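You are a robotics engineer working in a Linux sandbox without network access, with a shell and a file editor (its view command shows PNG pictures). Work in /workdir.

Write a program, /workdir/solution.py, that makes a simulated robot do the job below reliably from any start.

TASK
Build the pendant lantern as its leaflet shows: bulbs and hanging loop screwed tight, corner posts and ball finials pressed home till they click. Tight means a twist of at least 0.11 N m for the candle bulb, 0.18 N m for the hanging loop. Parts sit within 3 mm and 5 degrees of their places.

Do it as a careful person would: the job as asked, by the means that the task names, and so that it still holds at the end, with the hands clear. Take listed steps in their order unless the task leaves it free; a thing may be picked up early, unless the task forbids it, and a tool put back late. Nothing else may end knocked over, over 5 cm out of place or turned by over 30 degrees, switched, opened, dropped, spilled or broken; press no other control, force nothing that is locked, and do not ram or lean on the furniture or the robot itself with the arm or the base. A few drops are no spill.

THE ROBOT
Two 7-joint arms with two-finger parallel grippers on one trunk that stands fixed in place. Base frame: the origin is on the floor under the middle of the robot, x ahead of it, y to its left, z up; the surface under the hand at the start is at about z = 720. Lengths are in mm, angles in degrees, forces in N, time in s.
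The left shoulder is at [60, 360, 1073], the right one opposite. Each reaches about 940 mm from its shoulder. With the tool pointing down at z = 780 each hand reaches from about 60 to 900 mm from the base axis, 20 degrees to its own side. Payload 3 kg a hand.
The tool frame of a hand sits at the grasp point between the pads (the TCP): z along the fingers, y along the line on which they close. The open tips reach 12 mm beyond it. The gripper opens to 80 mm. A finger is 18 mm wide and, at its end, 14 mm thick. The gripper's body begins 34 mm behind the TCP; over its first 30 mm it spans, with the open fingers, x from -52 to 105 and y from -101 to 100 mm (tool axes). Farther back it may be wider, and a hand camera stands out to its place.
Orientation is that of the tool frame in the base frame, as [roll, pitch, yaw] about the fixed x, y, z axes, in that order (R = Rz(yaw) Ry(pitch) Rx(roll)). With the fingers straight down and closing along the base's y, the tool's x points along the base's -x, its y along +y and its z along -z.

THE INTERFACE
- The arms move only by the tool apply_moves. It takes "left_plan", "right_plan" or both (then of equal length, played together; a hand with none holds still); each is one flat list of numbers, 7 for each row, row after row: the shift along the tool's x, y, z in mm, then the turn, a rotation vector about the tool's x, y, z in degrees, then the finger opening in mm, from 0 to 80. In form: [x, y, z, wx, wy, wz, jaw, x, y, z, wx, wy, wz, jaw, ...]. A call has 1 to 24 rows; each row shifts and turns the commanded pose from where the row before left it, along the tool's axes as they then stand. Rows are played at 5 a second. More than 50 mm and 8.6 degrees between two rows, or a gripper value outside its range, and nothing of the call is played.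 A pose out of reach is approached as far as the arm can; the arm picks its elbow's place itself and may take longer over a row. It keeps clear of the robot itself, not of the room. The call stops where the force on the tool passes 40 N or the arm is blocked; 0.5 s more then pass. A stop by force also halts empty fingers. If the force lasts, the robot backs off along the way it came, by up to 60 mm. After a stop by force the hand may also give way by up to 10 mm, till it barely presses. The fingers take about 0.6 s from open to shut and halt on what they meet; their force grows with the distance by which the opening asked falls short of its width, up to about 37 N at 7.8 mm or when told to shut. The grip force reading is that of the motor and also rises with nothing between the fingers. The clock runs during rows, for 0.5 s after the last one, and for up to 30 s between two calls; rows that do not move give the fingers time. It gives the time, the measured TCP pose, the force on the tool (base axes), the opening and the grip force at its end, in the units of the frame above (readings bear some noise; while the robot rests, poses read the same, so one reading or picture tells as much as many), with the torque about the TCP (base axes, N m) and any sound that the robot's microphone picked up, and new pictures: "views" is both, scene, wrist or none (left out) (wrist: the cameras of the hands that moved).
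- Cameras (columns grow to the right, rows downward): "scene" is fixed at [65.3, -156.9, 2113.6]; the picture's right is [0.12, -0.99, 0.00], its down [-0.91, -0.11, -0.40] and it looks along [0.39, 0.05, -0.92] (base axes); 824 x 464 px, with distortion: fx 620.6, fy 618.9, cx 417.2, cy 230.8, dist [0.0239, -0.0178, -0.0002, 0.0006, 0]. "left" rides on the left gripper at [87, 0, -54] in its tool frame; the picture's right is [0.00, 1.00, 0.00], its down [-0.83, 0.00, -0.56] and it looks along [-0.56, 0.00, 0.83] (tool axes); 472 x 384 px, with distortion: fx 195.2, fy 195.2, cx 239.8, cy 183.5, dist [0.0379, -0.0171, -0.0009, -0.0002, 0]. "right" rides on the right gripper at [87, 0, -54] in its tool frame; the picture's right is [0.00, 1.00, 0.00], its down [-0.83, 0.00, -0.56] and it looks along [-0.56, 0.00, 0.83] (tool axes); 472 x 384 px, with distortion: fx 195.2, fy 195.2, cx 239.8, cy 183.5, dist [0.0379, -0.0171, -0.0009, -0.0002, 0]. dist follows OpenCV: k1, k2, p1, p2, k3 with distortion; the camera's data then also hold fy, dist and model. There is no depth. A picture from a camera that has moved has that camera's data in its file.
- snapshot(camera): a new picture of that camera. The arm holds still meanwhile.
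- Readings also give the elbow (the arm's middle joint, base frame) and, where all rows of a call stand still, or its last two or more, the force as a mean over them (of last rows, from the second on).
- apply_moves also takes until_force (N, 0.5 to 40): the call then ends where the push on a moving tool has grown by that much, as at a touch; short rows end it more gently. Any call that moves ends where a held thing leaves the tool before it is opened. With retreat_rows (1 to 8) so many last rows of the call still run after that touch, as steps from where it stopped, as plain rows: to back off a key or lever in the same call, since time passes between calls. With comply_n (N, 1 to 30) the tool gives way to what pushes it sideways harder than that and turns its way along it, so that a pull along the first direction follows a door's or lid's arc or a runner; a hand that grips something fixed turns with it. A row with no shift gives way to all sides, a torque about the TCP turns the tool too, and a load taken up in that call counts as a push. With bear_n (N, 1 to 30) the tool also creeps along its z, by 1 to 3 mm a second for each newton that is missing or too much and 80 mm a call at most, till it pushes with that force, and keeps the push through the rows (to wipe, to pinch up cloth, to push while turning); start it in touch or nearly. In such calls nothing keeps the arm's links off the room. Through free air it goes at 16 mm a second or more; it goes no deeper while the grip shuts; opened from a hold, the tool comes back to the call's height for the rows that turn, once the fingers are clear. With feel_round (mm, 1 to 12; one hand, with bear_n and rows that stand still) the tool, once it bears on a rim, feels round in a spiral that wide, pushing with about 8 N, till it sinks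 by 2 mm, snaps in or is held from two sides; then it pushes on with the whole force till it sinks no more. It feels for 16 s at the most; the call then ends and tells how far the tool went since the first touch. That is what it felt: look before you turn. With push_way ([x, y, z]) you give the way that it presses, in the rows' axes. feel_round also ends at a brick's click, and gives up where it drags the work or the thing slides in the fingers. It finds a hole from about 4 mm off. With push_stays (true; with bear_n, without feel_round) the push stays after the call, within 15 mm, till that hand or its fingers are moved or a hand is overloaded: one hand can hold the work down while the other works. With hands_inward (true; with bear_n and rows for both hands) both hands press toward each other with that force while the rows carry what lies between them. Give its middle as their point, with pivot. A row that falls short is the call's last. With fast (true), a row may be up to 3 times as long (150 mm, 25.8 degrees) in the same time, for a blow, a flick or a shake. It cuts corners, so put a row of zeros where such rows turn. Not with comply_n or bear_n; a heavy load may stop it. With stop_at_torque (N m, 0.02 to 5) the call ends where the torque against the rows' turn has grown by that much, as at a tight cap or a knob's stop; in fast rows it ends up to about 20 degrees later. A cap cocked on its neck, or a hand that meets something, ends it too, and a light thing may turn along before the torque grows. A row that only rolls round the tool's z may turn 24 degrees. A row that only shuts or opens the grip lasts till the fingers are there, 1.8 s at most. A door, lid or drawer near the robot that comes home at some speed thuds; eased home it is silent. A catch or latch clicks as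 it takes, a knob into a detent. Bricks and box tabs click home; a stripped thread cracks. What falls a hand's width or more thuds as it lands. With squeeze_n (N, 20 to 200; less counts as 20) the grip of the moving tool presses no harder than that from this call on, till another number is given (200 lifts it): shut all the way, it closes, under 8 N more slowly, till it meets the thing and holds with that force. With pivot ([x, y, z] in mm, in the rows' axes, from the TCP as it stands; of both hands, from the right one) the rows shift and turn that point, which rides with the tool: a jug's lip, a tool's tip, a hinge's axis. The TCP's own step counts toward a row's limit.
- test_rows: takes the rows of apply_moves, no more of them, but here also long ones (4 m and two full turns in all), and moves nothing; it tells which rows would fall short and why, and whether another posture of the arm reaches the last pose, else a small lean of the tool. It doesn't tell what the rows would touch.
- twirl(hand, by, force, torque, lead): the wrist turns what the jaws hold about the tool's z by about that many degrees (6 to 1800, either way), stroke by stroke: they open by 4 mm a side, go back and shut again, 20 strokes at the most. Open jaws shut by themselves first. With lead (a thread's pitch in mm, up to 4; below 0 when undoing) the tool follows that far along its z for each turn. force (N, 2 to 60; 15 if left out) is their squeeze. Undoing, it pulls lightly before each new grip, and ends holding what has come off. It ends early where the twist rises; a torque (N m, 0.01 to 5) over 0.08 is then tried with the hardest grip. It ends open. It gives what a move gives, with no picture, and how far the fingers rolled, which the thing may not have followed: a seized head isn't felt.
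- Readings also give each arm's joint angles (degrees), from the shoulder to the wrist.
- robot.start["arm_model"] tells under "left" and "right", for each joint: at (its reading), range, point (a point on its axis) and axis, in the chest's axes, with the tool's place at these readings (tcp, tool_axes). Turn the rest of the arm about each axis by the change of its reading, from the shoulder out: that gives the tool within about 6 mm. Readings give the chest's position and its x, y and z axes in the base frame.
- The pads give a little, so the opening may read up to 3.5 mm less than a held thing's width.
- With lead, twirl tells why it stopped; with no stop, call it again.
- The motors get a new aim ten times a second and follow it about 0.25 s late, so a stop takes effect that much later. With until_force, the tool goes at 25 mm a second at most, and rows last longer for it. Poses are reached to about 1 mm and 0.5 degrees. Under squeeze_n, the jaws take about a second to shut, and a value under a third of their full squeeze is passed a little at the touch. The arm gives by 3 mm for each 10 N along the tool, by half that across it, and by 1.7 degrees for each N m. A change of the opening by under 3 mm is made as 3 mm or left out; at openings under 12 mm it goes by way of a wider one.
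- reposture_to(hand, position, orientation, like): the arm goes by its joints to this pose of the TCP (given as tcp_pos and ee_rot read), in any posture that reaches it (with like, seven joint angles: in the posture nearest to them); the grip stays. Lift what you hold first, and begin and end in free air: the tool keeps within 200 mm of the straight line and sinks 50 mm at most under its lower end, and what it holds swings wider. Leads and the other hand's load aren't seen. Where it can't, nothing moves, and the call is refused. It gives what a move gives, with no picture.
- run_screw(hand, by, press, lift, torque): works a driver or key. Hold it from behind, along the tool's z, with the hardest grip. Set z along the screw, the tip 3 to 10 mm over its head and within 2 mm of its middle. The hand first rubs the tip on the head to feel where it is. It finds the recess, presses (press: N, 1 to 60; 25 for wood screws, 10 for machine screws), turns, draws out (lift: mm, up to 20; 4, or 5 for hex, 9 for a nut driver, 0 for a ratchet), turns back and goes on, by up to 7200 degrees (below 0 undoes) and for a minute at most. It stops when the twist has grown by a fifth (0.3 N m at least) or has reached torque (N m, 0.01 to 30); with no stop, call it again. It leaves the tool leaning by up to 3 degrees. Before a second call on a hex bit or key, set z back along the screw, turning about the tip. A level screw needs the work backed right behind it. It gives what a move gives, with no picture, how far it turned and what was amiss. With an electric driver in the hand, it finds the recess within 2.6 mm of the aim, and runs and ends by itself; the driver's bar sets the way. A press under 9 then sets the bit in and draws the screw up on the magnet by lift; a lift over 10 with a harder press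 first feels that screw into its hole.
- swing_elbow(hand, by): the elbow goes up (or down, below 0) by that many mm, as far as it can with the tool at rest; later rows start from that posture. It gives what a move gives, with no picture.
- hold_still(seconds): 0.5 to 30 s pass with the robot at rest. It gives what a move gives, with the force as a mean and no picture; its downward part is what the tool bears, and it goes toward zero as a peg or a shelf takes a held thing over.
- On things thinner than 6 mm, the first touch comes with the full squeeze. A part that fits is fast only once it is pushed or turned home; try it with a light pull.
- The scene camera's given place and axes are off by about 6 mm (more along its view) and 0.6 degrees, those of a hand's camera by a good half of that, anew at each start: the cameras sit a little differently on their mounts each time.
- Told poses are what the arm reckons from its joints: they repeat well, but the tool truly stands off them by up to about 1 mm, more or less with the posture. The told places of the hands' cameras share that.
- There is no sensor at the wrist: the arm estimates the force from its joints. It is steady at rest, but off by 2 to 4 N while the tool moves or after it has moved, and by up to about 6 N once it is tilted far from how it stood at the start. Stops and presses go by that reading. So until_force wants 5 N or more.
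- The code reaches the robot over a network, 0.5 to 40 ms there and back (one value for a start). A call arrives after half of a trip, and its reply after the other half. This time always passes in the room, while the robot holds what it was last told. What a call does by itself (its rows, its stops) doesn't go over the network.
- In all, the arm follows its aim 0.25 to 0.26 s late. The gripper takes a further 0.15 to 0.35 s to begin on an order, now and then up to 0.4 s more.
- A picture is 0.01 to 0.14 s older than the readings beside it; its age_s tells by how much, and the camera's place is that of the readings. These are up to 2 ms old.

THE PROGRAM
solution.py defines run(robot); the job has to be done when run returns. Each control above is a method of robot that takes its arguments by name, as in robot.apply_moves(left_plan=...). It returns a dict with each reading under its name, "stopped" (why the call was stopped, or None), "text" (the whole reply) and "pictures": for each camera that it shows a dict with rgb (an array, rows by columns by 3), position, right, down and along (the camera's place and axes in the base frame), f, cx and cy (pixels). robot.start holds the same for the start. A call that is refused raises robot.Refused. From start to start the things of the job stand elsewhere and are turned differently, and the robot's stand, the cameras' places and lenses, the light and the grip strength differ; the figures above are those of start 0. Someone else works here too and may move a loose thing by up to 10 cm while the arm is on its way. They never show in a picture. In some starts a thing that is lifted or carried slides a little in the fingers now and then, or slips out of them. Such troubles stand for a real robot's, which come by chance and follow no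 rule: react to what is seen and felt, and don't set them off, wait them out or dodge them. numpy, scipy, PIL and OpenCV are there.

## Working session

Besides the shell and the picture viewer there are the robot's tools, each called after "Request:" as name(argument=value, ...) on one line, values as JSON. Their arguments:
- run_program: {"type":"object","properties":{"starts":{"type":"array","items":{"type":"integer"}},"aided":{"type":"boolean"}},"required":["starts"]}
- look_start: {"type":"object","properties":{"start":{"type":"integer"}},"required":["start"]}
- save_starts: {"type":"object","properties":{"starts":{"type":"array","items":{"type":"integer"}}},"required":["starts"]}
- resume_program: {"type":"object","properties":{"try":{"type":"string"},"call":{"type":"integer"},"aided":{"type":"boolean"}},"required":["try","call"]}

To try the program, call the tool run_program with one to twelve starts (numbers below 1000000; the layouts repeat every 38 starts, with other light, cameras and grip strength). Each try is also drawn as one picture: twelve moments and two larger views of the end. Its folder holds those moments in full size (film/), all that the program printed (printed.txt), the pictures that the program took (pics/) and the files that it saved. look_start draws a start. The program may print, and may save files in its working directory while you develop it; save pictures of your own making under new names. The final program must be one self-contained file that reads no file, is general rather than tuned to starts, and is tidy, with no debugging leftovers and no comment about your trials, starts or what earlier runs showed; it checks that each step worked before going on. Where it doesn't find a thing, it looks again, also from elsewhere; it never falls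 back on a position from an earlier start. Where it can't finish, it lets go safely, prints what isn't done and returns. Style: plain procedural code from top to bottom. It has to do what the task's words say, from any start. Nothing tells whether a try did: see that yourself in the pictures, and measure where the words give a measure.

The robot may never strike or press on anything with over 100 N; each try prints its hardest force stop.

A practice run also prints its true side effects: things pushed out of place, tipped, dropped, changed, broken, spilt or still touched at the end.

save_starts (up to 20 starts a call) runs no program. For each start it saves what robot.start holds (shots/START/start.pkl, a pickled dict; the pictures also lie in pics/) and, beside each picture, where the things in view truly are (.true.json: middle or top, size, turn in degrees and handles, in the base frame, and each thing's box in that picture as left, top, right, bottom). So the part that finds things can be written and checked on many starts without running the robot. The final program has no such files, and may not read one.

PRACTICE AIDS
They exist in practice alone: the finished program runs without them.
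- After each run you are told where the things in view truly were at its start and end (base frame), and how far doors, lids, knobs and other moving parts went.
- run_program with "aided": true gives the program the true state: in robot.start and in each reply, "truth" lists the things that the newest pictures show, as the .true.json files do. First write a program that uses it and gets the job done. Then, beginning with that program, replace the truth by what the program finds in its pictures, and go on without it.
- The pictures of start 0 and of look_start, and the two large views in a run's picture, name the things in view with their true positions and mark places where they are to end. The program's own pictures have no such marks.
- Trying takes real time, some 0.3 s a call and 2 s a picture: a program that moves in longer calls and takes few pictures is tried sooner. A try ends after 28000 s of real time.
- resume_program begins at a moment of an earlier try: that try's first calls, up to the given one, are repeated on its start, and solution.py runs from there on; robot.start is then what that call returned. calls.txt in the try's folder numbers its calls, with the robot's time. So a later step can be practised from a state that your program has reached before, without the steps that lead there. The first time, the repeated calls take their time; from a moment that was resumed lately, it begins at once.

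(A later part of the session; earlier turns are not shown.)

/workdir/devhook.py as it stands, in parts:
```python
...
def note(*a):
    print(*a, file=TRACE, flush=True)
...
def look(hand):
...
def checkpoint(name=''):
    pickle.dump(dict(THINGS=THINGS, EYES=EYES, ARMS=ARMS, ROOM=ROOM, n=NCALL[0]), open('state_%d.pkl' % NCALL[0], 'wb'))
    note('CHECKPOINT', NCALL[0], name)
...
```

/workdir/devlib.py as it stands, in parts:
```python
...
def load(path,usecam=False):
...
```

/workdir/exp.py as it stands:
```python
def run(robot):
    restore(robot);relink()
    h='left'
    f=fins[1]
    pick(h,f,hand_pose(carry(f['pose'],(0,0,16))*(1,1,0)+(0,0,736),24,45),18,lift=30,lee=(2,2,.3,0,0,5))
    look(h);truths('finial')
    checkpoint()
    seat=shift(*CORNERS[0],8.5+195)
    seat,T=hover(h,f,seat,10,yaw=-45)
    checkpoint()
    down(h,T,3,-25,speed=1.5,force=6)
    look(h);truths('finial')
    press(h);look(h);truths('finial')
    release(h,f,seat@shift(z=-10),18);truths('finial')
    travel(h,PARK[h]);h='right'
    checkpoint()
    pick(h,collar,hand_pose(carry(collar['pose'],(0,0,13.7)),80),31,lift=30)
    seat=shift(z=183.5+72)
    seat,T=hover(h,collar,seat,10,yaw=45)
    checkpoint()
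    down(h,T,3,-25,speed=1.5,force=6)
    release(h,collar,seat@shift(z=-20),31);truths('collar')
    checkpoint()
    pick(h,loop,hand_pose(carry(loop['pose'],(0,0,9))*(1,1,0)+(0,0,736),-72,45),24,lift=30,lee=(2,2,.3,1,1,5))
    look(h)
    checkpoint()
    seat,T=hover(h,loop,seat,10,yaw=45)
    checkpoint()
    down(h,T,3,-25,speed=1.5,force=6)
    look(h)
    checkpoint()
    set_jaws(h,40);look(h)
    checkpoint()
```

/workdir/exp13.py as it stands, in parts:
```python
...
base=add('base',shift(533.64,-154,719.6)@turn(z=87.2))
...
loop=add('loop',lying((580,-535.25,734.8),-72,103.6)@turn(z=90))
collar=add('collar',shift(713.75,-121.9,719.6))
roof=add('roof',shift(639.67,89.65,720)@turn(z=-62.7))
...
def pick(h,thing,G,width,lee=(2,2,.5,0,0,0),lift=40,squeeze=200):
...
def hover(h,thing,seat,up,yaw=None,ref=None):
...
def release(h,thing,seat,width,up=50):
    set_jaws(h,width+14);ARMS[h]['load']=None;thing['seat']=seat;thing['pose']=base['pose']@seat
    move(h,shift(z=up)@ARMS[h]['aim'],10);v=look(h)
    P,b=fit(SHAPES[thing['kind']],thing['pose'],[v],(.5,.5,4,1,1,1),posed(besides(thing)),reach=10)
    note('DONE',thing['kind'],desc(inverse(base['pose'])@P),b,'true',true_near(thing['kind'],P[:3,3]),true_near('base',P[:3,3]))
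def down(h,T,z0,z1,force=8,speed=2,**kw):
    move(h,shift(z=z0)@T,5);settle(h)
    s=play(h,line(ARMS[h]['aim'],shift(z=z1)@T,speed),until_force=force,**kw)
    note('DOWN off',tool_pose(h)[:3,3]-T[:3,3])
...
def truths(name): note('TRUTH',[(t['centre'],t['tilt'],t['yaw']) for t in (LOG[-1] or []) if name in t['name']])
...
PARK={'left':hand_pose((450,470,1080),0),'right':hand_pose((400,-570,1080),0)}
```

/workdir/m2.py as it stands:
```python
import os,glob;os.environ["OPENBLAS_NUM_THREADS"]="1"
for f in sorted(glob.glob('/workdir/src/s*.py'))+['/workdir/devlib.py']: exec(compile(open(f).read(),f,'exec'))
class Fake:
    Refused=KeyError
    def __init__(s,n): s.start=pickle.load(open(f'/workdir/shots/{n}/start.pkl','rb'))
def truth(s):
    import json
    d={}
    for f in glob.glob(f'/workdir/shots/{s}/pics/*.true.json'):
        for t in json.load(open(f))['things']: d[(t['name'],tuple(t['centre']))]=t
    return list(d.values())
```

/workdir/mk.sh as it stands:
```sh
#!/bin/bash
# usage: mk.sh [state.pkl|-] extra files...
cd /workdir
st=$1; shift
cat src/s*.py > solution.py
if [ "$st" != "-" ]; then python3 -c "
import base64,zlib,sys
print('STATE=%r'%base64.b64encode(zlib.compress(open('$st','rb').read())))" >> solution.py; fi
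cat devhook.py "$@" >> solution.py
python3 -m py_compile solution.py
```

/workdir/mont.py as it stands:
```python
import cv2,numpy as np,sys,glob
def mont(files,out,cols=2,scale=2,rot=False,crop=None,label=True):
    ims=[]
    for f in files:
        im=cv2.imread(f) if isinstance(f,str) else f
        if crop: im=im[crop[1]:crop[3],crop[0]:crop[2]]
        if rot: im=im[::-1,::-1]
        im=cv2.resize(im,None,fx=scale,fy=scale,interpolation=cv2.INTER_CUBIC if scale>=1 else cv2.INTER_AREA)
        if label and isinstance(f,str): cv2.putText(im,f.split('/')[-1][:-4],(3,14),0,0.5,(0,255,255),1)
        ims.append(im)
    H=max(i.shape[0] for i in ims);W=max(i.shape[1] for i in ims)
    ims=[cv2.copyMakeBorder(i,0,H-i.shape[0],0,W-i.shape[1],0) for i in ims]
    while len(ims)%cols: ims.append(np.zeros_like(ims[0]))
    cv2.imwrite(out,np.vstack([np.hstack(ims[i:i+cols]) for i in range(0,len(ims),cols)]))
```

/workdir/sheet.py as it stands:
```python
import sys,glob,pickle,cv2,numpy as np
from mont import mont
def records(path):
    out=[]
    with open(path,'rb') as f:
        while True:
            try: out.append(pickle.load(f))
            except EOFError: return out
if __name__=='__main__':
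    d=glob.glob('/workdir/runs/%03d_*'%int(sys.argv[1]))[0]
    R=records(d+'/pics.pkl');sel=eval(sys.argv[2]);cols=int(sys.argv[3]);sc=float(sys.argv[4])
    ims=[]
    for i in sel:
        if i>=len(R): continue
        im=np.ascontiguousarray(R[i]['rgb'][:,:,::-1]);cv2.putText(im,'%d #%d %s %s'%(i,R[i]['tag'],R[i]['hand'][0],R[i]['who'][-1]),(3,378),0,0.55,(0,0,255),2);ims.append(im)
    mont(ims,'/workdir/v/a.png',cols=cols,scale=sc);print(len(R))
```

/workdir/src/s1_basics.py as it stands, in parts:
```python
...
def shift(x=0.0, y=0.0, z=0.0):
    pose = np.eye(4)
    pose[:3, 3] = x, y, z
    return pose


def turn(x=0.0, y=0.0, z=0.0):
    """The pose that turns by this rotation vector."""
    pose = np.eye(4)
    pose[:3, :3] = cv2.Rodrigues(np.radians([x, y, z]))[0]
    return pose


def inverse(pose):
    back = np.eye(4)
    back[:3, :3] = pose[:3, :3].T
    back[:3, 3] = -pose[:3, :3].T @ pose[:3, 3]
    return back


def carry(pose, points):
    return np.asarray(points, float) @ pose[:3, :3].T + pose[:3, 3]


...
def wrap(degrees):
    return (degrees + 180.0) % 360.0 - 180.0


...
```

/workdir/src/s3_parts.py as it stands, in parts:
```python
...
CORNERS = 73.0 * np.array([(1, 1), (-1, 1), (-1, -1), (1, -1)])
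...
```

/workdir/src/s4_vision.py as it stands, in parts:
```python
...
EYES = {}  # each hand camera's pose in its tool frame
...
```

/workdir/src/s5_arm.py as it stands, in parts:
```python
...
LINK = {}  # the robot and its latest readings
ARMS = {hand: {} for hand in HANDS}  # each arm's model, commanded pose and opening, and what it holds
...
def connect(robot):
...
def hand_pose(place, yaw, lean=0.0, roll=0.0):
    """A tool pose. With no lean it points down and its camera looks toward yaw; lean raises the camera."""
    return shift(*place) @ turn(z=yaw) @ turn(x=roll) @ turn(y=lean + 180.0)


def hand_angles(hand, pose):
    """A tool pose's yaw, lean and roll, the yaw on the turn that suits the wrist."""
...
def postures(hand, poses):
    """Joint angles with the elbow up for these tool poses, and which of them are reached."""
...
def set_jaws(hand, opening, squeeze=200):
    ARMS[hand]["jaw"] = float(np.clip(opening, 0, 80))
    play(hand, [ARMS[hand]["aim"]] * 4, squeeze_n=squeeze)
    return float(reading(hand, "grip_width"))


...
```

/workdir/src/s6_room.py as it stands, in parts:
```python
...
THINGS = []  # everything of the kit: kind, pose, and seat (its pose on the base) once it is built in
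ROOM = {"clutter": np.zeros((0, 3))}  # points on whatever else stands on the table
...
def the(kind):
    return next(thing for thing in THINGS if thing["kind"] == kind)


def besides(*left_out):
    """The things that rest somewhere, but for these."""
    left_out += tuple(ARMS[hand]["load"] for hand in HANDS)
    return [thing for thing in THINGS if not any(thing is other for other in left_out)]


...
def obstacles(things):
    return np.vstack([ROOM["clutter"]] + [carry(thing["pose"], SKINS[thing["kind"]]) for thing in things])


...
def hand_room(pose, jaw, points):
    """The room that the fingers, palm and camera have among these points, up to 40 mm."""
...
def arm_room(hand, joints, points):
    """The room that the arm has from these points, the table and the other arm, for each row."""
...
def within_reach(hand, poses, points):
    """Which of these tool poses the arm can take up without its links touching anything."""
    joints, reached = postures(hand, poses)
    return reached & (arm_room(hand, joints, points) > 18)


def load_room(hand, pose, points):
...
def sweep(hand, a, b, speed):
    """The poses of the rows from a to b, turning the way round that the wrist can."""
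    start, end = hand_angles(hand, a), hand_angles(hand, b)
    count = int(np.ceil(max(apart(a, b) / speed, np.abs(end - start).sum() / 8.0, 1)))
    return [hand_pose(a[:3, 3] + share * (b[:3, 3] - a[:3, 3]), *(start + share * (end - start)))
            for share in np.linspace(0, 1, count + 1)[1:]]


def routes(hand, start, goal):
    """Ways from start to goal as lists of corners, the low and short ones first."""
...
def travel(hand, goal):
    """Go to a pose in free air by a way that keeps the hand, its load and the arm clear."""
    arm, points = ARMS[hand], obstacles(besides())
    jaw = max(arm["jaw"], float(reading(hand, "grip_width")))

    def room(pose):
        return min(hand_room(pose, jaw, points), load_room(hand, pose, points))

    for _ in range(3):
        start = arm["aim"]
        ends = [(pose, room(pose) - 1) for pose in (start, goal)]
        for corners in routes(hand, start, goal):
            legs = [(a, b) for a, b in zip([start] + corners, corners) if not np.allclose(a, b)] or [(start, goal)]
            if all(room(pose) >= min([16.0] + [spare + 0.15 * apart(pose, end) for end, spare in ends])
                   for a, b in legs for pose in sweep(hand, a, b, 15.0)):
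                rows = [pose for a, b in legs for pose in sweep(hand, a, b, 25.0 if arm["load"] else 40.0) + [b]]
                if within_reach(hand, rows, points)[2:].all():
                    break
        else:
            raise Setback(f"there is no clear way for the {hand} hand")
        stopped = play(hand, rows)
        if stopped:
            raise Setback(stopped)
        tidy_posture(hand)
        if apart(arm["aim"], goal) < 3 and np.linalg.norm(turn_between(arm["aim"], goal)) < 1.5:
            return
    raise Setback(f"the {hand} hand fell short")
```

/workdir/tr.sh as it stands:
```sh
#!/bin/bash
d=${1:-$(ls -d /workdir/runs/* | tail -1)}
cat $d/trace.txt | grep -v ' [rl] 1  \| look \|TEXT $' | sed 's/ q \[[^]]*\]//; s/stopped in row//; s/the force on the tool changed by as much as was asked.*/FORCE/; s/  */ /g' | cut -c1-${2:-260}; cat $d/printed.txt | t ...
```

View /workdir/v/a.png

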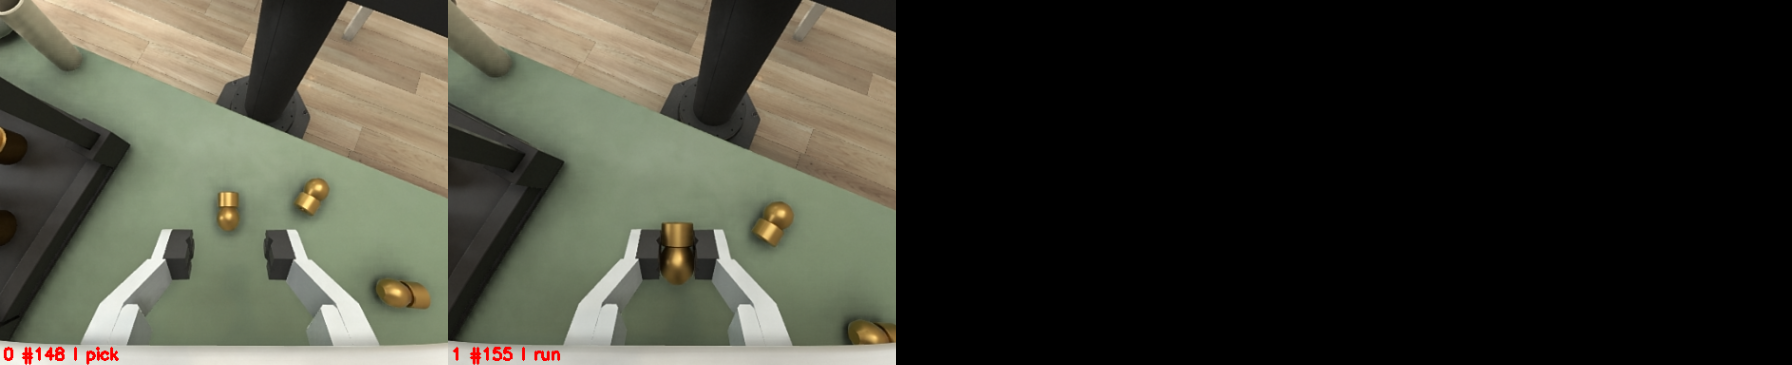

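```bash
cd /workdir && cat >> exp13.py <<'EOF'
def best_yaw(h,thing,seat,want):
    ys=np.arange(-180,180,15);y0=hand_angles(h,base['pose']@seat@inverse(thing['grip']))[0]
    Ts=[base['pose']@seat@turn(z=y-y0)@inverse(thing['grip']) for y in ys];pts=obstacles(besides())
    ok=within_reach(h,Ts,pts)&within_reach(h,[shift(z=30)@T for T in Ts],pts);room=np.array([hand_room(shift(z=-10)@T,34,pts) for T in Ts])
    note('YAWS',[(int(y),int(r)) for y,r in zip(ys[ok],room[ok])])
    return min(ys[ok&(room>1)],key=lambda y:abs(wrap(y-want)))
EOF
python3 - <<'EOF'
s=open('/workdir/exp.py').read()
a=s.index("    pick(h,f,");b=s.index("    seat=shift(*CORNERS[0]")
s=s[:a]+s[b:]
s=s.replace("yaw=-45)","yaw=best_yaw(h,f,seat,-45))").replace("hover(h,loop,seat,10,yaw=45)","hover(h,loop,seat,10,yaw=best_yaw(h,loop,seat,45))")
open('/workdir/exp.py','w').write(s)
EOF
./mk.sh runs/012_start13/state_155.pkl exp13.py exp.py
```

```text
(no output)
```

Request:
resume_program(try="012_start13", call=155, aided=true)

```text
start 13: the program crashed; ended at 211 s after 0 calls; force stops 0; side effects: ln finial1 is still touched; picture: runs/013_start13/film.png
truly, at the start (base frame, mm): lantern base middle [534.0, -154.0, 765.0], turned 87.0 degrees; drip cup middle [894.0, -219.0, 726.0], turned 43.0 degrees; candle sleeve middle [701.0, -183.0, 747.0], turned 119.0 degrees; drip cup middle [546.0, -322.0, 726.0], turned 114.0 degrees; candle sleeve middle [403.0, -160.0, 747.0], turned 94.0 degrees; drip cup middle [747.0, -279.0, 726.0], turned -48.0 degrees; candle sleeve middle [433.0, -314.0, 747.0], turned 83.0 degrees; lantern roof middle [639.0, 89.0, 756.0], turned -63.0 degrees; crown collar middle [714.0, -122.0, 726.0], turned 58.0 degrees; candle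 bulb middle [747.0, -450.0, 736.0], turned -144.0 degrees; candle bulb middle [400.0, -238.0, 736.0], turned -122.0 degrees; candle bulb middle [440.0, -482.0, 736.0], turned 155.0 degrees; corner post middle [547.0, 274.0, 825.0], turned -87.0 degrees; ball finial middle [431.0, 90.0, 729.0], turned -100.0 degrees; corner post middle [603.0, 277.0, 825.0], turned -87.0 degrees; ball finial middle [470.0, 34.0, 729.0], turned 123.0 degrees
truly, at the end (base frame, mm): lantern base middle [534.0, -154.0, 765.0], turned 88.0 degrees; drip cup middle [894.0, -219.0, 726.0], turned 43.0 degrees; candle sleeve middle [701.0, -183.0, 747.0], turned 119.0 degrees; drip cup middle [546.0, -322.0, 726.0], turned 114.0 degrees; candle sleeve middle [403.0, -160.0, 747.0], turned 94.0 degrees; drip cup middle [747.0, -279.0, 726.0], turned -48.0 degrees; candle sleeve middle [433.0, -314.0, 747.0], turned 83.0 degrees; lantern roof middle [534.0, -154.0, 939.0], turned -92.0 degrees; crown collar middle [714.0, -122.0, 726.0], turned 58.0 degrees; candle bulb middle [747.0, -450.0, 736.0], turned -144.0 degrees; candle bulb middle [400.0, -238.0, 736.0], turned -122.0 degrees; candle bulb middle [440.0, -482.0, 736.0], turned 155.0 degrees; corner post middle [464.0, -78.0, 826.0], turned -92.0 degrees; ball finial middle [431.0, 90.0, 729.0], turned -100.0 degrees; corner post middle [458.0, -224.0, 826.0], turned -93.0 degrees; ball finial middle [470.0, 34.0, 759.0], turned 123.0 degrees
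Traceback (most recent call last):
  File "solution.py", line 946, in run
    seat,T=hover(h,f,seat,10,yaw=best_yaw(h,f,seat,-45))
           ~~~~~^^^^^^^^^^^^^^^^^^^^^^^^^^^^^^^^^^^^^^^^
  File "solution.py", line 891, in hover
    travel(h,shift(z=up)@base['pose']@seat@inverse(thing['grip']))
    ~~~~~~^^^^^^^^^^^^^^^^^^^^^^^^^^^^^^^^^^^^^^^^^^^^^^^^^^^^^^^^
  File "solution.py", line 806, in travel
    raise Setback(f"there is no clear way for the {hand} hand")
<run_path>.Setback: there is no clear way for the left hand
```

```bash
cd /workdir && ./tr.sh | grep 'until\|squeeze\|^[^#]' | sed 's/FORCE/F/' | cut -c1-260; grep -o '^#[0-9]*\|heard.*' runs/013_start13/trace.txt | grep -B1 heard; python3 sheet.py 13 'range(0,16)' 4 0.95
```

```text
YAWS [(-180, -20), (-165, -1), (-150, -1), (-135, 1), (-120, 1), (-105, 1), (-90, 1), (-75, 1), (-60, 2), (-45, 3), (-30, 2), (105, -1), (120, -11), (150, -6), (165, -7)]
Traceback (most recent call last):
  File "solution.py", line 946, in run
    seat,T=hover(h,f,seat,10,yaw=best_yaw(h,f,seat,-45))
           ~~~~~^^^^^^^^^^^^^^^^^^^^^^^^^^^^^^^^^^^^^^^^
  File "solution.py", line 891, in hover
    travel(h,shift(z=up)@base['pose']@seat@inverse(thing['grip']))
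    ~~~~~~^^^^^^^^^^^^^^^^^^^^^^^^^^^^^^^^^^^^^^^^^^^^^^^^^^^^^^^^
  File "solution.py", line 806, in travel
    raise Setback(f"there is no clear way for the {hand} hand")
<run_path>.Setback: there is no clear way for the left handTraceback (most recent call last):
  File "/workdir/sheet.py", line 11, in <module>
    R=records(d+'/pics.pkl');sel=eval(sys.argv[2]);cols=int(sys.argv[3]);sc=float(sys.argv[4])
  File "/workdir/sheet.py", line 5, in records
    with open(path,'rb') as f:
         ~~~~^^^^^^^^^^^
FileNotFoundError: [Errno 2] No such file or directory: '/workdir/runs/013_start13/pics.pkl'
```

View /workdir/v/a.png

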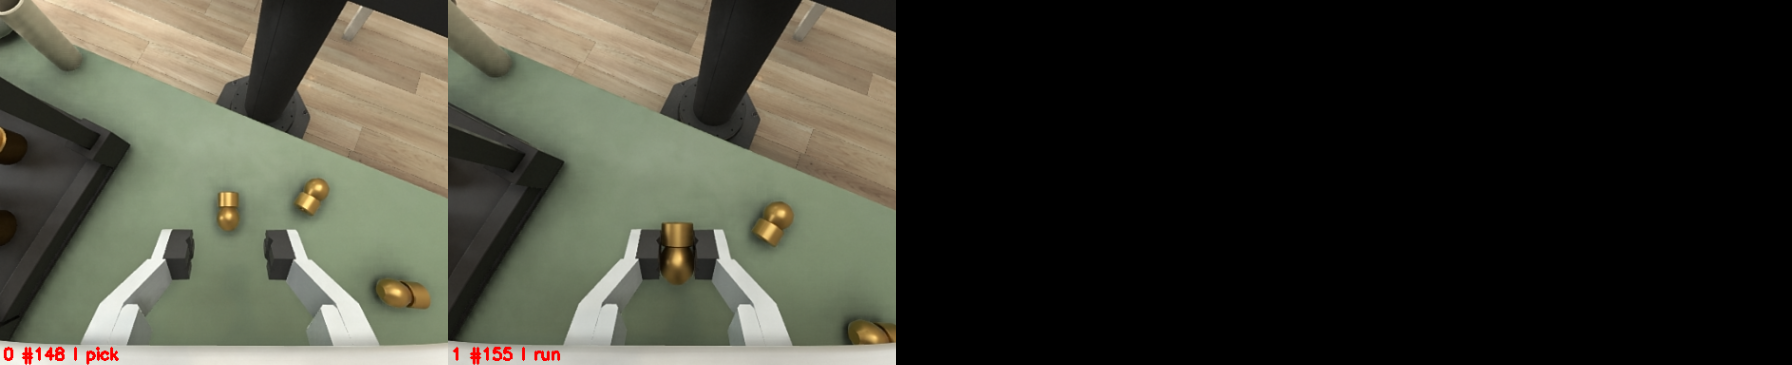

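```bash
cd /workdir && cat >> m2.py <<'EOF'
def state(run,n):
    d=glob.glob('/workdir/runs/%03d_*'%run)[0]
    s=pickle.load(open(f'{d}/state_{n}.pkl','rb'))
    THINGS[:] = s['THINGS']; EYES.update(s['EYES']); ARMS.update(s['ARMS']); ROOM.update(s['ROOM'])
    LINK['readings']=s.get('read') or [r for r in records(d+'/pics.pkl') if r['tag']<=n][-1]['read']
EOF
cat > t.py <<'EOF'
from m2 import *
state(12,155);h='left';f=ARMS[h]['load'];base=the('base')
seat=shift(*CORNERS[0],8.5+195);y0=hand_angles(h,base['pose']@seat@inverse(f['grip']))[0]
goal=shift(z=10)@base['pose']@seat@turn(z=-45-y0)@inverse(f['grip']);start=ARMS[h]['aim'];pts=obstacles(besides())
for k,c in enumerate(routes(h,start,goal)):
  if k in (25,29,37):
    for a,b in zip([start]+c,c):
        P=sweep(h,a,b,25)
        print(k,b[:3,3],[int(hand_room(p,17,pts)) for p in P],[int(load_room(h,p,pts)) for p in P],within_reach(h,P,pts)*1)
        if not within_reach(h,P,pts).all(): q,ok=postures(h,P);print(q.round(),ok,arm_room(h,q,pts))
EOF
python3 t.py
```

```text
25 [472.34  35.47 973.76] [35, 25, 16, 11, 14, 23, 34, 40, 40] [40, 40, 40, 40, 40, 40, 40, 40, 40] [1 1 1 1 1 1 1 1 1]
25 [459.23 -72.61 973.76] [40, 40, 40, 40, 40, 40, 40, 40, 40, 40, 40, 40, 40, 40, 40, 40, 39, 37, 36, 36] [40, 40, 40, 40, 40, 40, 40, 40, 40, 40, 40, 40, 40, 40, 27, 26, 28, 30, 32, 33] [1 1 1 1 1 1 1 1 1 1 1 1 1 1 1 1 1 1 1 1]
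25 [459.23 -72.61 948.76] [14] [8] [1]
29 [472.34  35.47 998.76] [34, 25, 16, 11, 14, 24, 34, 40, 40, 40] [40, 40, 40, 40, 40, 40, 40, 40, 40, 40] [1 1 1 1 1 1 1 1 1 1]
29 [459.23 -72.61 998.76] [40, 40, 40, 40, 40, 40, 40, 40, 40, 40, 40, 40, 40, 40, 40, 40, 40, 40, 40, 40] [40, 40, 40, 40, 40, 40, 40, 40, 40, 40, 40, 40, 40, 40, 40, 40, 40, 40, 40, 40] [1 1 1 1 1 1 1 1 1 1 1 1 1 1 1 1 1 1 1 1]
29 [459.23 -72.61 948.76] [36, 14] [33, 8] [1 1]
37 [ 472.34   35.47 1078.76] [34, 24, 15, 11, 16, 25, 38, 40, 40, 40, 40, 40, 40] [40, 40, 40, 40, 40, 40, 40, 40, 40, 40, 40, 40, 40] [1 1 1 1 1 1 1 1 1 1 1 1 1]
37 [ 459.23  -72.61 1078.76] [40, 40, 40, 40, 40, 40, 40, 40, 40, 40, 40, 40, 40, 40, 40, 40, 40, 40, 40, 40] [40, 40, 40, 40, 40, 40, 40, 40, 40, 40, 40, 40, 40, 40, 40, 40, 40, 40, 40, 40] [1 1 1 1 1 1 1 1 1 1 1 1 1 1 1 1 1 1 1 1]
37 [459.23 -72.61 948.76] [40, 40, 40, 40, 33, 14] [40, 40, 40, 40, 30, 8] [1 1 1 1 1 1]
```

```bash
cd /workdir && sed -i 's/min(\[16.0\] + /min([8.0] + /' src/s6_room.py && ./mk.sh runs/012_start13/state_155.pkl exp13.py exp.py
```

```text
(no output)
```

Request:
resume_program(try="012_start13", call=155, aided=true)

```text
start 13: the program crashed; ended at 238 s after 19 calls; force stops 0; side effects: none; picture: runs/014_start13/film.png
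truly, at the start (base frame, mm): lantern base middle [534.0, -154.0, 765.0], turned 87.0 degrees; drip cup middle [894.0, -219.0, 726.0], turned 43.0 degrees; candle sleeve middle [701.0, -183.0, 747.0], turned 119.0 degrees; drip cup middle [546.0, -322.0, 726.0], turned 114.0 degrees; candle sleeve middle [403.0, -160.0, 747.0], turned 94.0 degrees; drip cup middle [747.0, -279.0, 726.0], turned -48.0 degrees; candle sleeve middle [433.0, -314.0, 747.0], turned 83.0 degrees; lantern roof middle [639.0, 89.0, 756.0], turned -63.0 degrees; crown collar middle [714.0, -122.0, 726.0], turned 58.0 degrees; candle bulb middle [747.0, -450.0, 736.0], turned -144.0 degrees; candle bulb middle [400.0, -238.0, 736.0], turned -122.0 degrees; candle bulb middle [440.0, -482.0, 736.0], turned 155.0 degrees; corner post middle [547.0, 274.0, 825.0], turned -87.0 degrees; ball finial middle [431.0, 90.0, 729.0], turned -100.0 degrees; corner post middle [603.0, 277.0, 825.0], turned -87.0 degrees; ball finial middle [470.0, 34.0, 729.0], turned 123.0 degrees
truly, at the end (base frame, mm): lantern base middle [534.0, -154.0, 765.0], turned 88.0 degrees; drip cup middle [894.0, -219.0, 726.0], turned 43.0 degrees; candle sleeve middle [701.0, -183.0, 747.0], turned 119.0 degrees; drip cup middle [546.0, -322.0, 726.0], turned 114.0 degrees; candle sleeve middle [403.0, -160.0, 747.0], turned 94.0 degrees; drip cup middle [747.0, -279.0, 726.0], turned -48.0 degrees; candle sleeve middle [433.0, -314.0, 747.0], turned 83.0 degrees; lantern roof middle [534.0, -154.0, 939.0], turned -92.0 degrees; crown collar middle [714.0, -122.0, 726.0], turned 58.0 degrees; candle bulb middle [747.0, -450.0, 736.0], turned -144.0 degrees; candle bulb middle [400.0, -238.0, 736.0], turned -122.0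 degrees; candle bulb middle [440.0, -482.0, 736.0], turned 155.0 degrees; corner post middle [464.0, -78.0, 826.0], turned -92.0 degrees; ball finial middle [431.0, 90.0, 729.0], turned -100.0 degrees; corner post middle [458.0, -224.0, 826.0], turned -93.0 degrees; ball finial middle [464.0, -78.0, 928.0], turned 123.0 degrees
Traceback (most recent call last):
  File "solution.py", line 954, in run
    pick(h,collar,hand_pose(carry(collar['pose'],(0,0,13.7)),80),31,lift=30)
    ~~~~^^^^^^^^^^^^^^^^^^^^^^^^^^^^^^^^^^^^^^^^^^^^^^^^^^^^^^^^^^^^^^^^^^^^
  File "solution.py", line 878, in pick
    travel(h,shift(*(50*unit(UP-G[:3,2])))@G)
    ~~~~~~^^^^^^^^^^^^^^^^^^^^^^^^^^^^^^^^^^^
  File "solution.py", line 806, in travel
    raise Setback(f"there is no clear way for the {hand} hand")
<run_path>.Setback: there is no clear way for the right hand
```

```bash
cd /workdir && ./tr.sh | grep 'until\|squeeze\|^[^#]' | sed 's/FORCE/F/' | cut -c1-260; grep -o '^#[0-9]*\|heard.*' runs/014_start13/trace.txt | grep -B1 heard; python3 sheet.py 14 'range(0,16)' 4 0.95
```

```text
YAWS [(-180, -20), (-165, -1), (-150, -1), (-135, 1), (-120, 1), (-105, 1), (-90, 1), (-75, 1), (-60, 2), (-45, 3), (-30, 2), (105, -1), (120, -11), (150, -6), (165, -7)]
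HOVER base [ 534.8 -153.8 719.4] tilt 0.0 dir -84 yaw 87.7 0.8213058419243986 held moved [-0.5 0. -0.6] [ 0.1 -0.2 -0. ] 0.8095238095238095 mid [463.8 -77.5 947.4] true ([463.0, -78.0, 947.0], 0, 123.0)
CHECKPOINT 161 
#164 t224 l 19 {'until_force': 6} [460. -72.9 930.9] [-45. -43.2 -0.3] F [-1.1 1.9 -2.7] w 16.8 25.8 10 (left hand): F
DOWN off [ 0.2 0. -7.5]
TRUTH [([431.0, 90.0, 729.0], 88, -100.0), ([464.0, -78.0, 929.0], 1, 123.0)]
#167 t228 l 23 {'until_force': 28} [459.8 -72.5 928.1] [-45. -43.1 -0.2] F [-0.8 5.1 -5. ] w 16.8 26.2 10 (left hand): F
TRUTH [([431.0, 90.0, 729.0], 88, -100.0), ([464.0, -78.0, 928.0], 0, 123.0)]
#170 t230 l 4 {'squeeze_n': 200} [459.8 -72.4 928.1] [-45. -42.6 -0.4] F [ 1.5 2.8 -2.4] w 31.8 0.2 
DONE finial [ 73.1 73. 194.4] tilt 0.0 dir -26 yaw -132.9 0.7368421052631579 true ([464.0, -78.0, 928.0], 0, 123.0) ([534.0, -154.0, 765.0], 0, 88.0)
TRUTH [([431.0, 90.0, 729.0], 88, -100.0), ([464.0, -78.0, 928.0], 0, 123.0)]
CHECKPOINT 174 
Traceback (most recent call last):
  File "solution.py", line 954, in run
    pick(h,collar,hand_pose(carry(collar['pose'],(0,0,13.7)),80),31,lift=30)
    ~~~~^^^^^^^^^^^^^^^^^^^^^^^^^^^^^^^^^^^^^^^^^^^^^^^^^^^^^^^^^^^^^^^^^^^^
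  File "solution.py", line 878, in pick
    travel(h,shift(*(50*unit(UP-G[:3,2])))@G)
    ~~~~~~^^^^^^^^^^^^^^^^^^^^^^^^^^^^^^^^^^^
  File "solution.py", line 806, in travel
    raise Setback(f"there is no clear way for the {hand} hand")
<run_path>.Setback: there is no clear way for the right hand
#167
heard': 'snap'}
4
```

View /workdir/v/a.png

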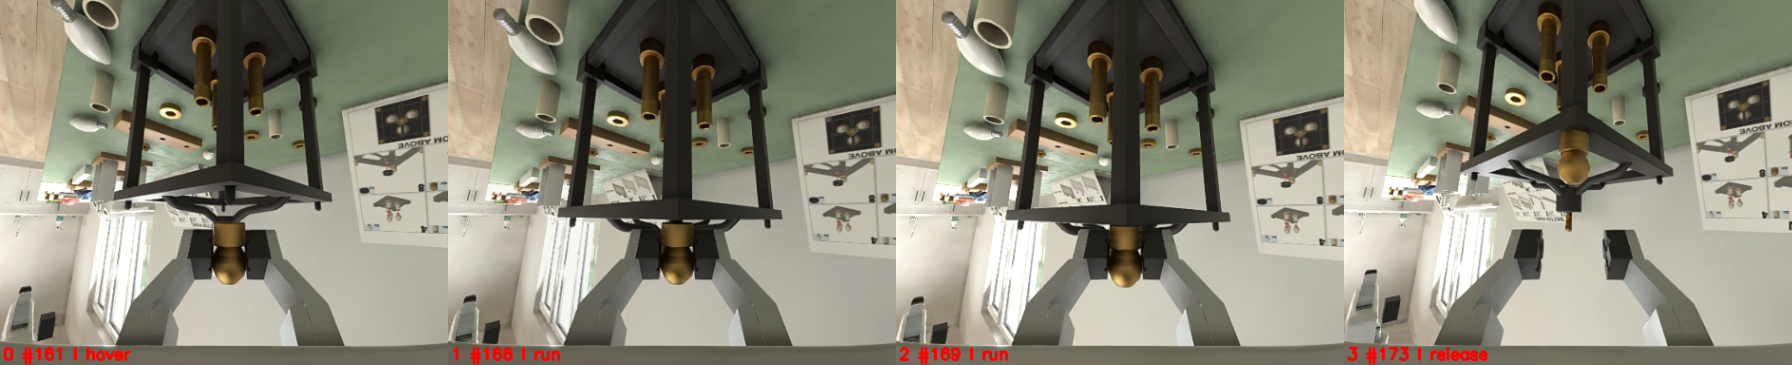

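```bash
cd /workdir && python3 - <<'EOF'
s=open('/workdir/exp.py').read()
a=s.index("    h='left'");b=s.index("    pick(h,collar")
s=s[:a]+"""    h='right';pts=obstacles(besides(collar));ys=np.arange(-180,180,15)
    Ts=[hand_pose(carry(collar['pose'],(0,0,13.7)),y) for y in ys];ok=within_reach(h,Ts,pts);room=np.array([min(hand_room(shift(z=z)@T,52,pts) for z in (0,50,100,150)) for T in Ts])
    note(list(zip(ys.tolist(),ok*1,room.round().tolist())));yy=ys[np.argmax(room*ok-abs(ys)*.01)]
"""+s[b:]
s=s.replace("13.7)),80)","13.7)),yy)")
open('/workdir/exp.py','w').write(s)
EOF
./mk.sh runs/014_start13/state_174.pkl exp13.py exp.py
```

```text
(no output)
```

Request:
resume_program(try="014_start13", call=174, aided=true)

```text
refused: call: 1 to 173 in that try
```

```bash
cd /workdir && ./tr.sh | grep 'until\|squeeze\|^[^#]' | sed 's/FORCE/F/' | cut -c1-260; python3 sheet.py 15 'range(0,16)' 4 0.95
```

```text
YAWS [(-180, -20), (-165, -1), (-150, -1), (-135, 1), (-120, 1), (-105, 1), (-90, 1), (-75, 1), (-60, 2), (-45, 3), (-30, 2), (105, -1), (120, -11), (150, -6), (165, -7)]
HOVER base [ 534.8 -153.8 719.4] tilt 0.0 dir -84 yaw 87.7 0.8213058419243986 held moved [-0.5 0. -0.6] [ 0.1 -0.2 -0. ] 0.8095238095238095 mid [463.8 -77.5 947.4] true ([463.0, -78.0, 947.0], 0, 123.0)
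CHECKPOINT 161 
#164 t224 l 19 {'until_force': 6} [460. -72.9 930.9] [-45. -43.2 -0.3] F [-1.1 1.9 -2.7] w 16.8 25.8 10 (left hand): F
DOWN off [ 0.2 0. -7.5]
TRUTH [([431.0, 90.0, 729.0], 88, -100.0), ([464.0, -78.0, 929.0], 1, 123.0)]
#167 t228 l 23 {'until_force': 28} [459.8 -72.5 928.1] [-45. -43.1 -0.2] F [-0.8 5.1 -5. ] w 16.8 26.2 10 (left hand): F
TRUTH [([431.0, 90.0, 729.0], 88, -100.0), ([464.0, -78.0, 928.0], 0, 123.0)]
#170 t230 l 4 {'squeeze_n': 200} [459.8 -72.4 928.1] [-45. -42.6 -0.4] F [ 1.5 2.8 -2.4] w 31.8 0.2 
DONE finial [ 73.1 73. 194.4] tilt 0.0 dir -26 yaw -132.9 0.7368421052631579 true ([464.0, -78.0, 928.0], 0, 123.0) ([534.0, -154.0, 765.0], 0, 88.0)
TRUTH [([431.0, 90.0, 729.0], 88, -100.0), ([464.0, -78.0, 928.0], 0, 123.0)]
CHECKPOINT 174 
Traceback (most recent call last):
  File "solution.py", line 954, in run
    pick(h,collar,hand_pose(carry(collar['pose'],(0,0,13.7)),80),31,lift=30)
    ~~~~^^^^^^^^^^^^^^^^^^^^^^^^^^^^^^^^^^^^^^^^^^^^^^^^^^^^^^^^^^^^^^^^^^^^
  File "solution.py", line 878, in pick
    travel(h,shift(*(50*unit(UP-G[:3,2])))@G)
    ~~~~~~^^^^^^^^^^^^^^^^^^^^^^^^^^^^^^^^^^^
  File "solution.py", line 806, in travel
    raise Setback(f"there is no clear way for the {hand} hand")
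<run_path>.Setback: there is no clear way for the right handTraceback (most recent call last):
  File "/workdir/sheet.py", line 10, in <module>
    d=glob.glob('/workdir/runs/%03d_*'%int(sys.argv[1]))[0]
      ~~~~~~~~~~~~~~~~~~~~~~~~~~~~~~~~~~~~~~~~~~~~~~~~~~^^^
IndexError: list index out of range
```

View /workdir/v/a.png

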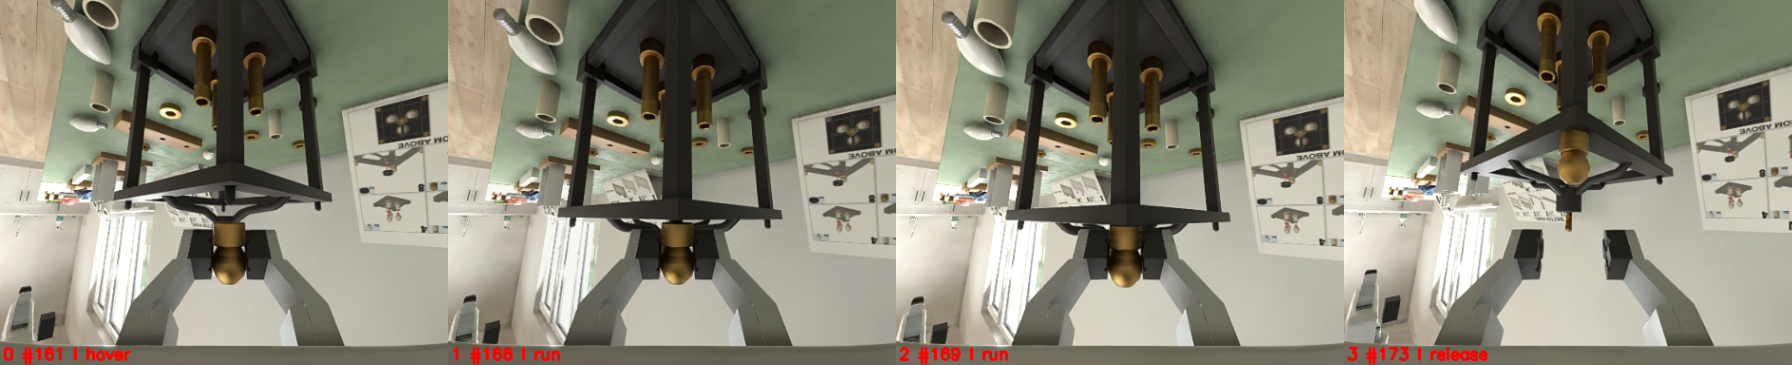

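```bash
cd /workdir && sed -i "s/^    restore(robot);relink()/    restore(robot);relink();NCALL[0]=173;ARMS['left']['aim']=tool_pose('left');travel('left',PARK['left'])/" exp.py && ./mk.sh runs/014_start13/state_174.pkl exp13.py exp.py
```

```text
(no output)
```

Request:
resume_program(try="014_start13", call=173, aided=true)

```text
start 13: the program crashed; ended at 238 s after 1 calls; force stops 0; side effects: none; picture: runs/015_start13/film.png
truly, at the start (base frame, mm): lantern base middle [534.0, -154.0, 765.0], turned 87.0 degrees; drip cup middle [894.0, -219.0, 726.0], turned 43.0 degrees; candle sleeve middle [701.0, -183.0, 747.0], turned 119.0 degrees; drip cup middle [546.0, -322.0, 726.0], turned 114.0 degrees; candle sleeve middle [403.0, -160.0, 747.0], turned 94.0 degrees; drip cup middle [747.0, -279.0, 726.0], turned -48.0 degrees; candle sleeve middle [433.0, -314.0, 747.0], turned 83.0 degrees; lantern roof middle [639.0, 89.0, 756.0], turned -63.0 degrees; crown collar middle [714.0, -122.0, 726.0], turned 58.0 degrees; candle bulb middle [747.0, -450.0, 736.0], turned -144.0 degrees; candle bulb middle [400.0, -238.0, 736.0], turned -122.0 degrees; candle bulb middle [440.0, -482.0, 736.0], turned 155.0 degrees; corner post middle [547.0, 274.0, 825.0], turned -87.0 degrees; ball finial middle [431.0, 90.0, 729.0], turned -100.0 degrees; corner post middle [603.0, 277.0, 825.0], turned -87.0 degrees; ball finial middle [470.0, 34.0, 729.0], turned 123.0 degrees
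truly, at the end (base frame, mm): lantern base middle [534.0, -154.0, 765.0], turned 88.0 degrees; drip cup middle [894.0, -219.0, 726.0], turned 43.0 degrees; candle sleeve middle [701.0, -183.0, 747.0], turned 119.0 degrees; drip cup middle [546.0, -322.0, 726.0], turned 114.0 degrees; candle sleeve middle [403.0, -160.0, 747.0], turned 94.0 degrees; drip cup middle [747.0, -279.0, 726.0], turned -48.0 degrees; candle sleeve middle [433.0, -314.0, 747.0], turned 83.0 degrees; lantern roof middle [534.0, -154.0, 939.0], turned -92.0 degrees; crown collar middle [714.0, -122.0, 726.0], turned 58.0 degrees; candle bulb middle [747.0, -450.0, 736.0], turned -144.0 degrees; candle bulb middle [400.0, -238.0, 736.0], turned -122.0 degrees; candle bulb middle [440.0, -482.0, 736.0], turned 155.0 degrees; corner post middle [464.0, -78.0, 826.0], turned -92.0 degrees; ball finial middle [431.0, 90.0, 729.0], turned -100.0 degrees; corner post middle [458.0, -224.0, 826.0], turned -93.0 degrees; ball finial middle [464.0, -78.0, 928.0], turned 123.0 degrees
Traceback (most recent call last):
  File "solution.py", line 946, in run
    pick(h,collar,hand_pose(carry(collar['pose'],(0,0,13.7)),yy),31,lift=30)
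    ~~~~^^^^^^^^^^^^^^^^^^^^^^^^^^^^^^^^^^^^^^^^^^^^^^^^^^^^^^^^^^^^^^^^^^^^
  File "solution.py", line 878, in pick
    travel(h,shift(*(50*unit(UP-G[:3,2])))@G)
    ~~~~~~^^^^^^^^^^^^^^^^^^^^^^^^^^^^^^^^^^^
  File "solution.py", line 806, in travel
    raise Setback(f"there is no clear way for the {hand} hand")
<run_path>.Setback: there is no clear way for the right hand
```

```bash
cd /workdir && ./tr.sh | grep 'until\|squeeze\|^[^#]' | sed 's/FORCE/F/;s/np.int64//g' | cut -c1-460; python3 sheet.py 15 'range(0,16)' 4 0.95
```

```text
[(-180, (0), -1.0), (-165, (0), -1.0), (-150, (0), 5.0), (-135, (0), -1.0), (-120, (0), -1.0), (-105, (0), -1.0), (-90, (0), -1.0), (-75, (0), -1.0), (-60, (0), -1.0), (-45, (0), -
Traceback (most recent call last):
  File "solution.py", line 946, in run
    pick(h,collar,hand_pose(carry(collar['pose'],(0,0,13.7)),yy),31,lift=30)
    ~~~~^^^^^^^^^^^^^^^^^^^^^^^^^^^^^^^^^^^^^^^^^^^^^^^^^^^^^^^^^^^^^^^^^^^^
  File "solution.py", line 878, in pick
    travel(h,shift(*(50*unit(UP-G[:3,2])))@G)
    ~~~~~~^^^^^^^^^^^^^^^^^^^^^^^^^^^^^^^^^^^
  File "solution.py", line 806, in travel
    raise Setback(f"there is no clear way for the {hand} hand")
<run_path>.Setback: there is no clear way for the right handTraceback (most recent call last):
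  File "/workdir/sheet.py", line 11, in <module>
    R=records(d+'/pics.pkl');sel=eval(sys.argv[2]);cols=int(sys.argv[3]);sc=float(sys.argv[4])
  File "/workdir/sheet.py", line 5, in records
    with open(path,'rb') as f:
         ~~~~^^^^^^^^^^^
FileNotFoundError: [Errno 2] No such file or directory: '/workdir/runs/015_start13/pics.pkl'
```

```bash
cd /workdir && cat > exp.py <<'EOF'
def run(robot):
    connect(robot);h='right'
    travel('left',PARK['left'])
    R=inverse(base['pose'])@roof['pose']
    pick(h,collar,hand_pose(carry(collar['pose'],(0,0,13.7)),-80),31,lift=30)
    seat=R@shift(z=72)
    seat,T=hover(h,collar,seat,10,yaw=-80)
    checkpoint()
    down(h,T,3,-25,speed=1.5,force=6)
    release(h,collar,seat@shift(z=-20),31);truths('collar')
    checkpoint()
    pick(h,loop,hand_pose(carry(loop['pose'],(0,0,9))*(1,1,0)+(0,0,736),-72,45),24,lift=30,lee=(2,2,.3,1,1,5))
    look(h)
    checkpoint()
    seat,T=hover(h,loop,seat,10,yaw=best_yaw(h,loop,seat,0))
    checkpoint()
    down(h,T,3,-25,speed=1.5,force=6)
    look(h)
    checkpoint()
    set_jaws(h,50);look(h)
    checkpoint();look(h)
EOF
./mk.sh - exp13.py exp.py
```

```text
(no output)
```

Request:
run_program(starts=[13], aided=true)

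```text
start 13: the program crashed; ended at 12 s after 9 calls; force stops 0; side effects: ln crown is still touched; picture: runs/016_start13/film.png
truly, at the start (base frame, mm): lantern base middle [534.0, -154.0, 765.0], turned 87.0 degrees; drip cup middle [894.0, -219.0, 726.0], turned 43.0 degrees; candle sleeve middle [701.0, -183.0, 747.0], turned 119.0 degrees; drip cup middle [546.0, -322.0, 726.0], turned 114.0 degrees; candle sleeve middle [403.0, -160.0, 747.0], turned 94.0 degrees; drip cup middle [747.0, -279.0, 726.0], turned -48.0 degrees; candle sleeve middle [433.0, -314.0, 747.0], turned 83.0 degrees; lantern roof middle [639.0, 89.0, 756.0], turned -63.0 degrees; crown collar middle [714.0, -122.0, 726.0], turned 58.0 degrees; candle bulb middle [747.0, -450.0, 736.0], turned -144.0 degrees; candle bulb middle [400.0, -238.0, 736.0], turned -122.0 degrees; candle bulb middle [440.0, -482.0, 736.0], turned 155.0 degrees; corner post middle [547.0, 274.0, 825.0], turned -87.0 degrees; ball finial middle [431.0, 90.0, 729.0], turned -100.0 degrees; corner post middle [603.0, 277.0, 825.0], turned -87.0 degrees; ball finial middle [470.0, 34.0, 729.0], turned 123.0 degrees
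truly, at the end (base frame, mm): lantern base middle [534.0, -154.0, 765.0], turned 87.0 degrees; drip cup middle [894.0, -219.0, 726.0], turned 43.0 degrees; candle sleeve middle [701.0, -183.0, 747.0], turned 119.0 degrees; drip cup middle [546.0, -322.0, 726.0], turned 114.0 degrees; candle sleeve middle [403.0, -160.0, 747.0], turned 94.0 degrees; drip cup middle [747.0, -279.0, 726.0], turned -48.0 degrees; candle sleeve middle [433.0, -314.0, 747.0], turned 83.0 degrees; lantern roof middle [639.0, 89.0, 756.0], turned -63.0 degrees; crown collar middle [714.0, -122.0, 756.0], turned 58.0 degrees; candle bulb middle [747.0, -450.0, 736.0], turned -144.0 degrees; candle bulb middle [400.0, -238.0, 736.0], turned -122.0 degrees; candle bulb middle [440.0, -482.0, 736.0], turned 155.0 degrees; corner post middle [547.0, 274.0, 825.0], turned -87.0 degrees; ball finial middle [431.0, 90.0, 729.0], turned -100.0 degrees; corner post middle [603.0, 277.0, 825.0], turned -87.0 degrees; ball finial middle [470.0, 34.0, 729.0], turned 123.0 degrees
Traceback (most recent call last):
  File "solution.py", line 946, in run
    seat,T=hover(h,collar,seat,10,yaw=-80)
           ~~~~~^^^^^^^^^^^^^^^^^^^^^^^^^^
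  File "solution.py", line 890, in hover
    travel(h,shift(z=up)@base['pose']@seat@inverse(thing['grip']))
    ~~~~~~^^^^^^^^^^^^^^^^^^^^^^^^^^^^^^^^^^^^^^^^^^^^^^^^^^^^^^^^
  File "solution.py", line 806, in travel
    raise Setback(f"there is no clear way for the {hand} hand")
<run_path>.Setback: there is no clear way for the right hand
```

```bash
cd /workdir && ./tr.sh | grep 'until\|squeeze\|^[^#]' | sed 's/FORCE/F/;s/np.int64//g' | cut -c1-460; python3 sheet.py 16 'range(0,8)' 4 0.95
```

```text
PICK collar [ 713.8 -121.9 719.6] tilt 0.0 dir 0 yaw 0.0 -> [ 713.5 -122.6 719.5] tilt 0.0 dir -100 yaw -0.0 0.9315068493150684
#8 t11 r 4 {'squeeze_n': 200} [ 713.9 -122.2 734.2] [-80. 0.4 -0. ] F [-0.4 -0.8 0.7] w 29.8 26.0 
Traceback (most recent call last):
  File "solution.py", line 946, in run
    seat,T=hover(h,collar,seat,10,yaw=-80)
           ~~~~~^^^^^^^^^^^^^^^^^^^^^^^^^^
  File "solution.py", line 890, in hover
    travel(h,shift(z=up)@base['pose']@seat@inverse(thing['grip']))
    ~~~~~~^^^^^^^^^^^^^^^^^^^^^^^^^^^^^^^^^^^^^^^^^^^^^^^^^^^^^^^^
  File "solution.py", line 806, in travel
    raise Setback(f"there is no clear way for the {hand} hand")
<run_path>.Setback: there is no clear way for the right hand
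1
```

```bash
cd /workdir && sed -i 's/hover(h,collar,seat,10,yaw=-80)/hover(h,collar,seat,10,yaw=best_yaw(h,collar,seat,60))/; s/best_yaw(h,loop,seat,0)/best_yaw(h,loop,seat,90)/' exp.py && ./mk.sh - exp13.py exp.py
```

```text
(no output)
```

Request:
run_program(starts=[13], aided=true)

```text
start 13: the program crashed; ended at 38 s after 29 calls; force stops 0; side effects: ln loop is still touched; picture: runs/017_start13/film.png
truly, at the start (base frame, mm): lantern base middle [534.0, -154.0, 765.0], turned 87.0 degrees; drip cup middle [894.0, -219.0, 726.0], turned 43.0 degrees; candle sleeve middle [701.0, -183.0, 747.0], turned 119.0 degrees; drip cup middle [546.0, -322.0, 726.0], turned 114.0 degrees; candle sleeve middle [403.0, -160.0, 747.0], turned 94.0 degrees; drip cup middle [747.0, -279.0, 726.0], turned -48.0 degrees; candle sleeve middle [433.0, -314.0, 747.0], turned 83.0 degrees; lantern roof middle [639.0, 89.0, 756.0], turned -63.0 degrees; crown collar middle [714.0, -122.0, 726.0], turned 58.0 degrees; candle bulb middle [747.0, -450.0, 736.0], turned -144.0 degrees; candle bulb middle [400.0, -238.0, 736.0], turned -122.0 degrees; candle bulb middle [440.0, -482.0, 736.0], turned 155.0 degrees; corner post middle [547.0, 274.0, 825.0], turned -87.0 degrees; ball finial middle [431.0, 90.0, 729.0], turned -100.0 degrees; corner post middle [603.0, 277.0, 825.0], turned -87.0 degrees; ball finial middle [470.0, 34.0, 729.0], turned 123.0 degrees
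truly, at the end (base frame, mm): lantern base middle [534.0, -154.0, 765.0], turned 87.0 degrees; drip cup middle [894.0, -219.0, 726.0], turned 43.0 degrees; candle sleeve middle [701.0, -183.0, 747.0], turned 119.0 degrees; drip cup middle [546.0, -322.0, 726.0], turned 114.0 degrees; candle sleeve middle [403.0, -160.0, 747.0], turned 94.0 degrees; drip cup middle [747.0, -279.0, 726.0], turned -48.0 degrees; candle sleeve middle [433.0, -314.0, 747.0], turned 83.0 degrees; lantern roof middle [639.0, 89.0, 756.0], turned -63.0 degrees; crown collar middle [639.0, 89.0, 778.0], turned -162.0 degrees; candle bulb middle [747.0, -450.0, 736.0], turned -144.0 degrees; candle bulb middle [400.0, -238.0, 736.0], turned -122.0 degrees; candle bulb middle [440.0, -482.0, 736.0], turned 155.0 degrees; corner post middle [547.0, 274.0, 825.0], turned -87.0 degrees; ball finial middle [431.0, 90.0, 729.0], turned -100.0 degrees; corner post middle [603.0, 277.0, 825.0], turned -87.0 degrees; ball finial middle [470.0, 34.0, 729.0], turned 123.0 degrees
Traceback (most recent call last):
  File "solution.py", line 954, in run
    seat,T=hover(h,loop,seat,10,yaw=best_yaw(h,loop,seat,90))
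                                    ~~~~~~~~^^^^^^^^^^^^^^^^
  File "solution.py", line 939, in best_yaw
    return min(ys[ok&(room>1)],key=lambda y:abs(wrap(y-want)))
ValueError: min() iterable argument is empty
```

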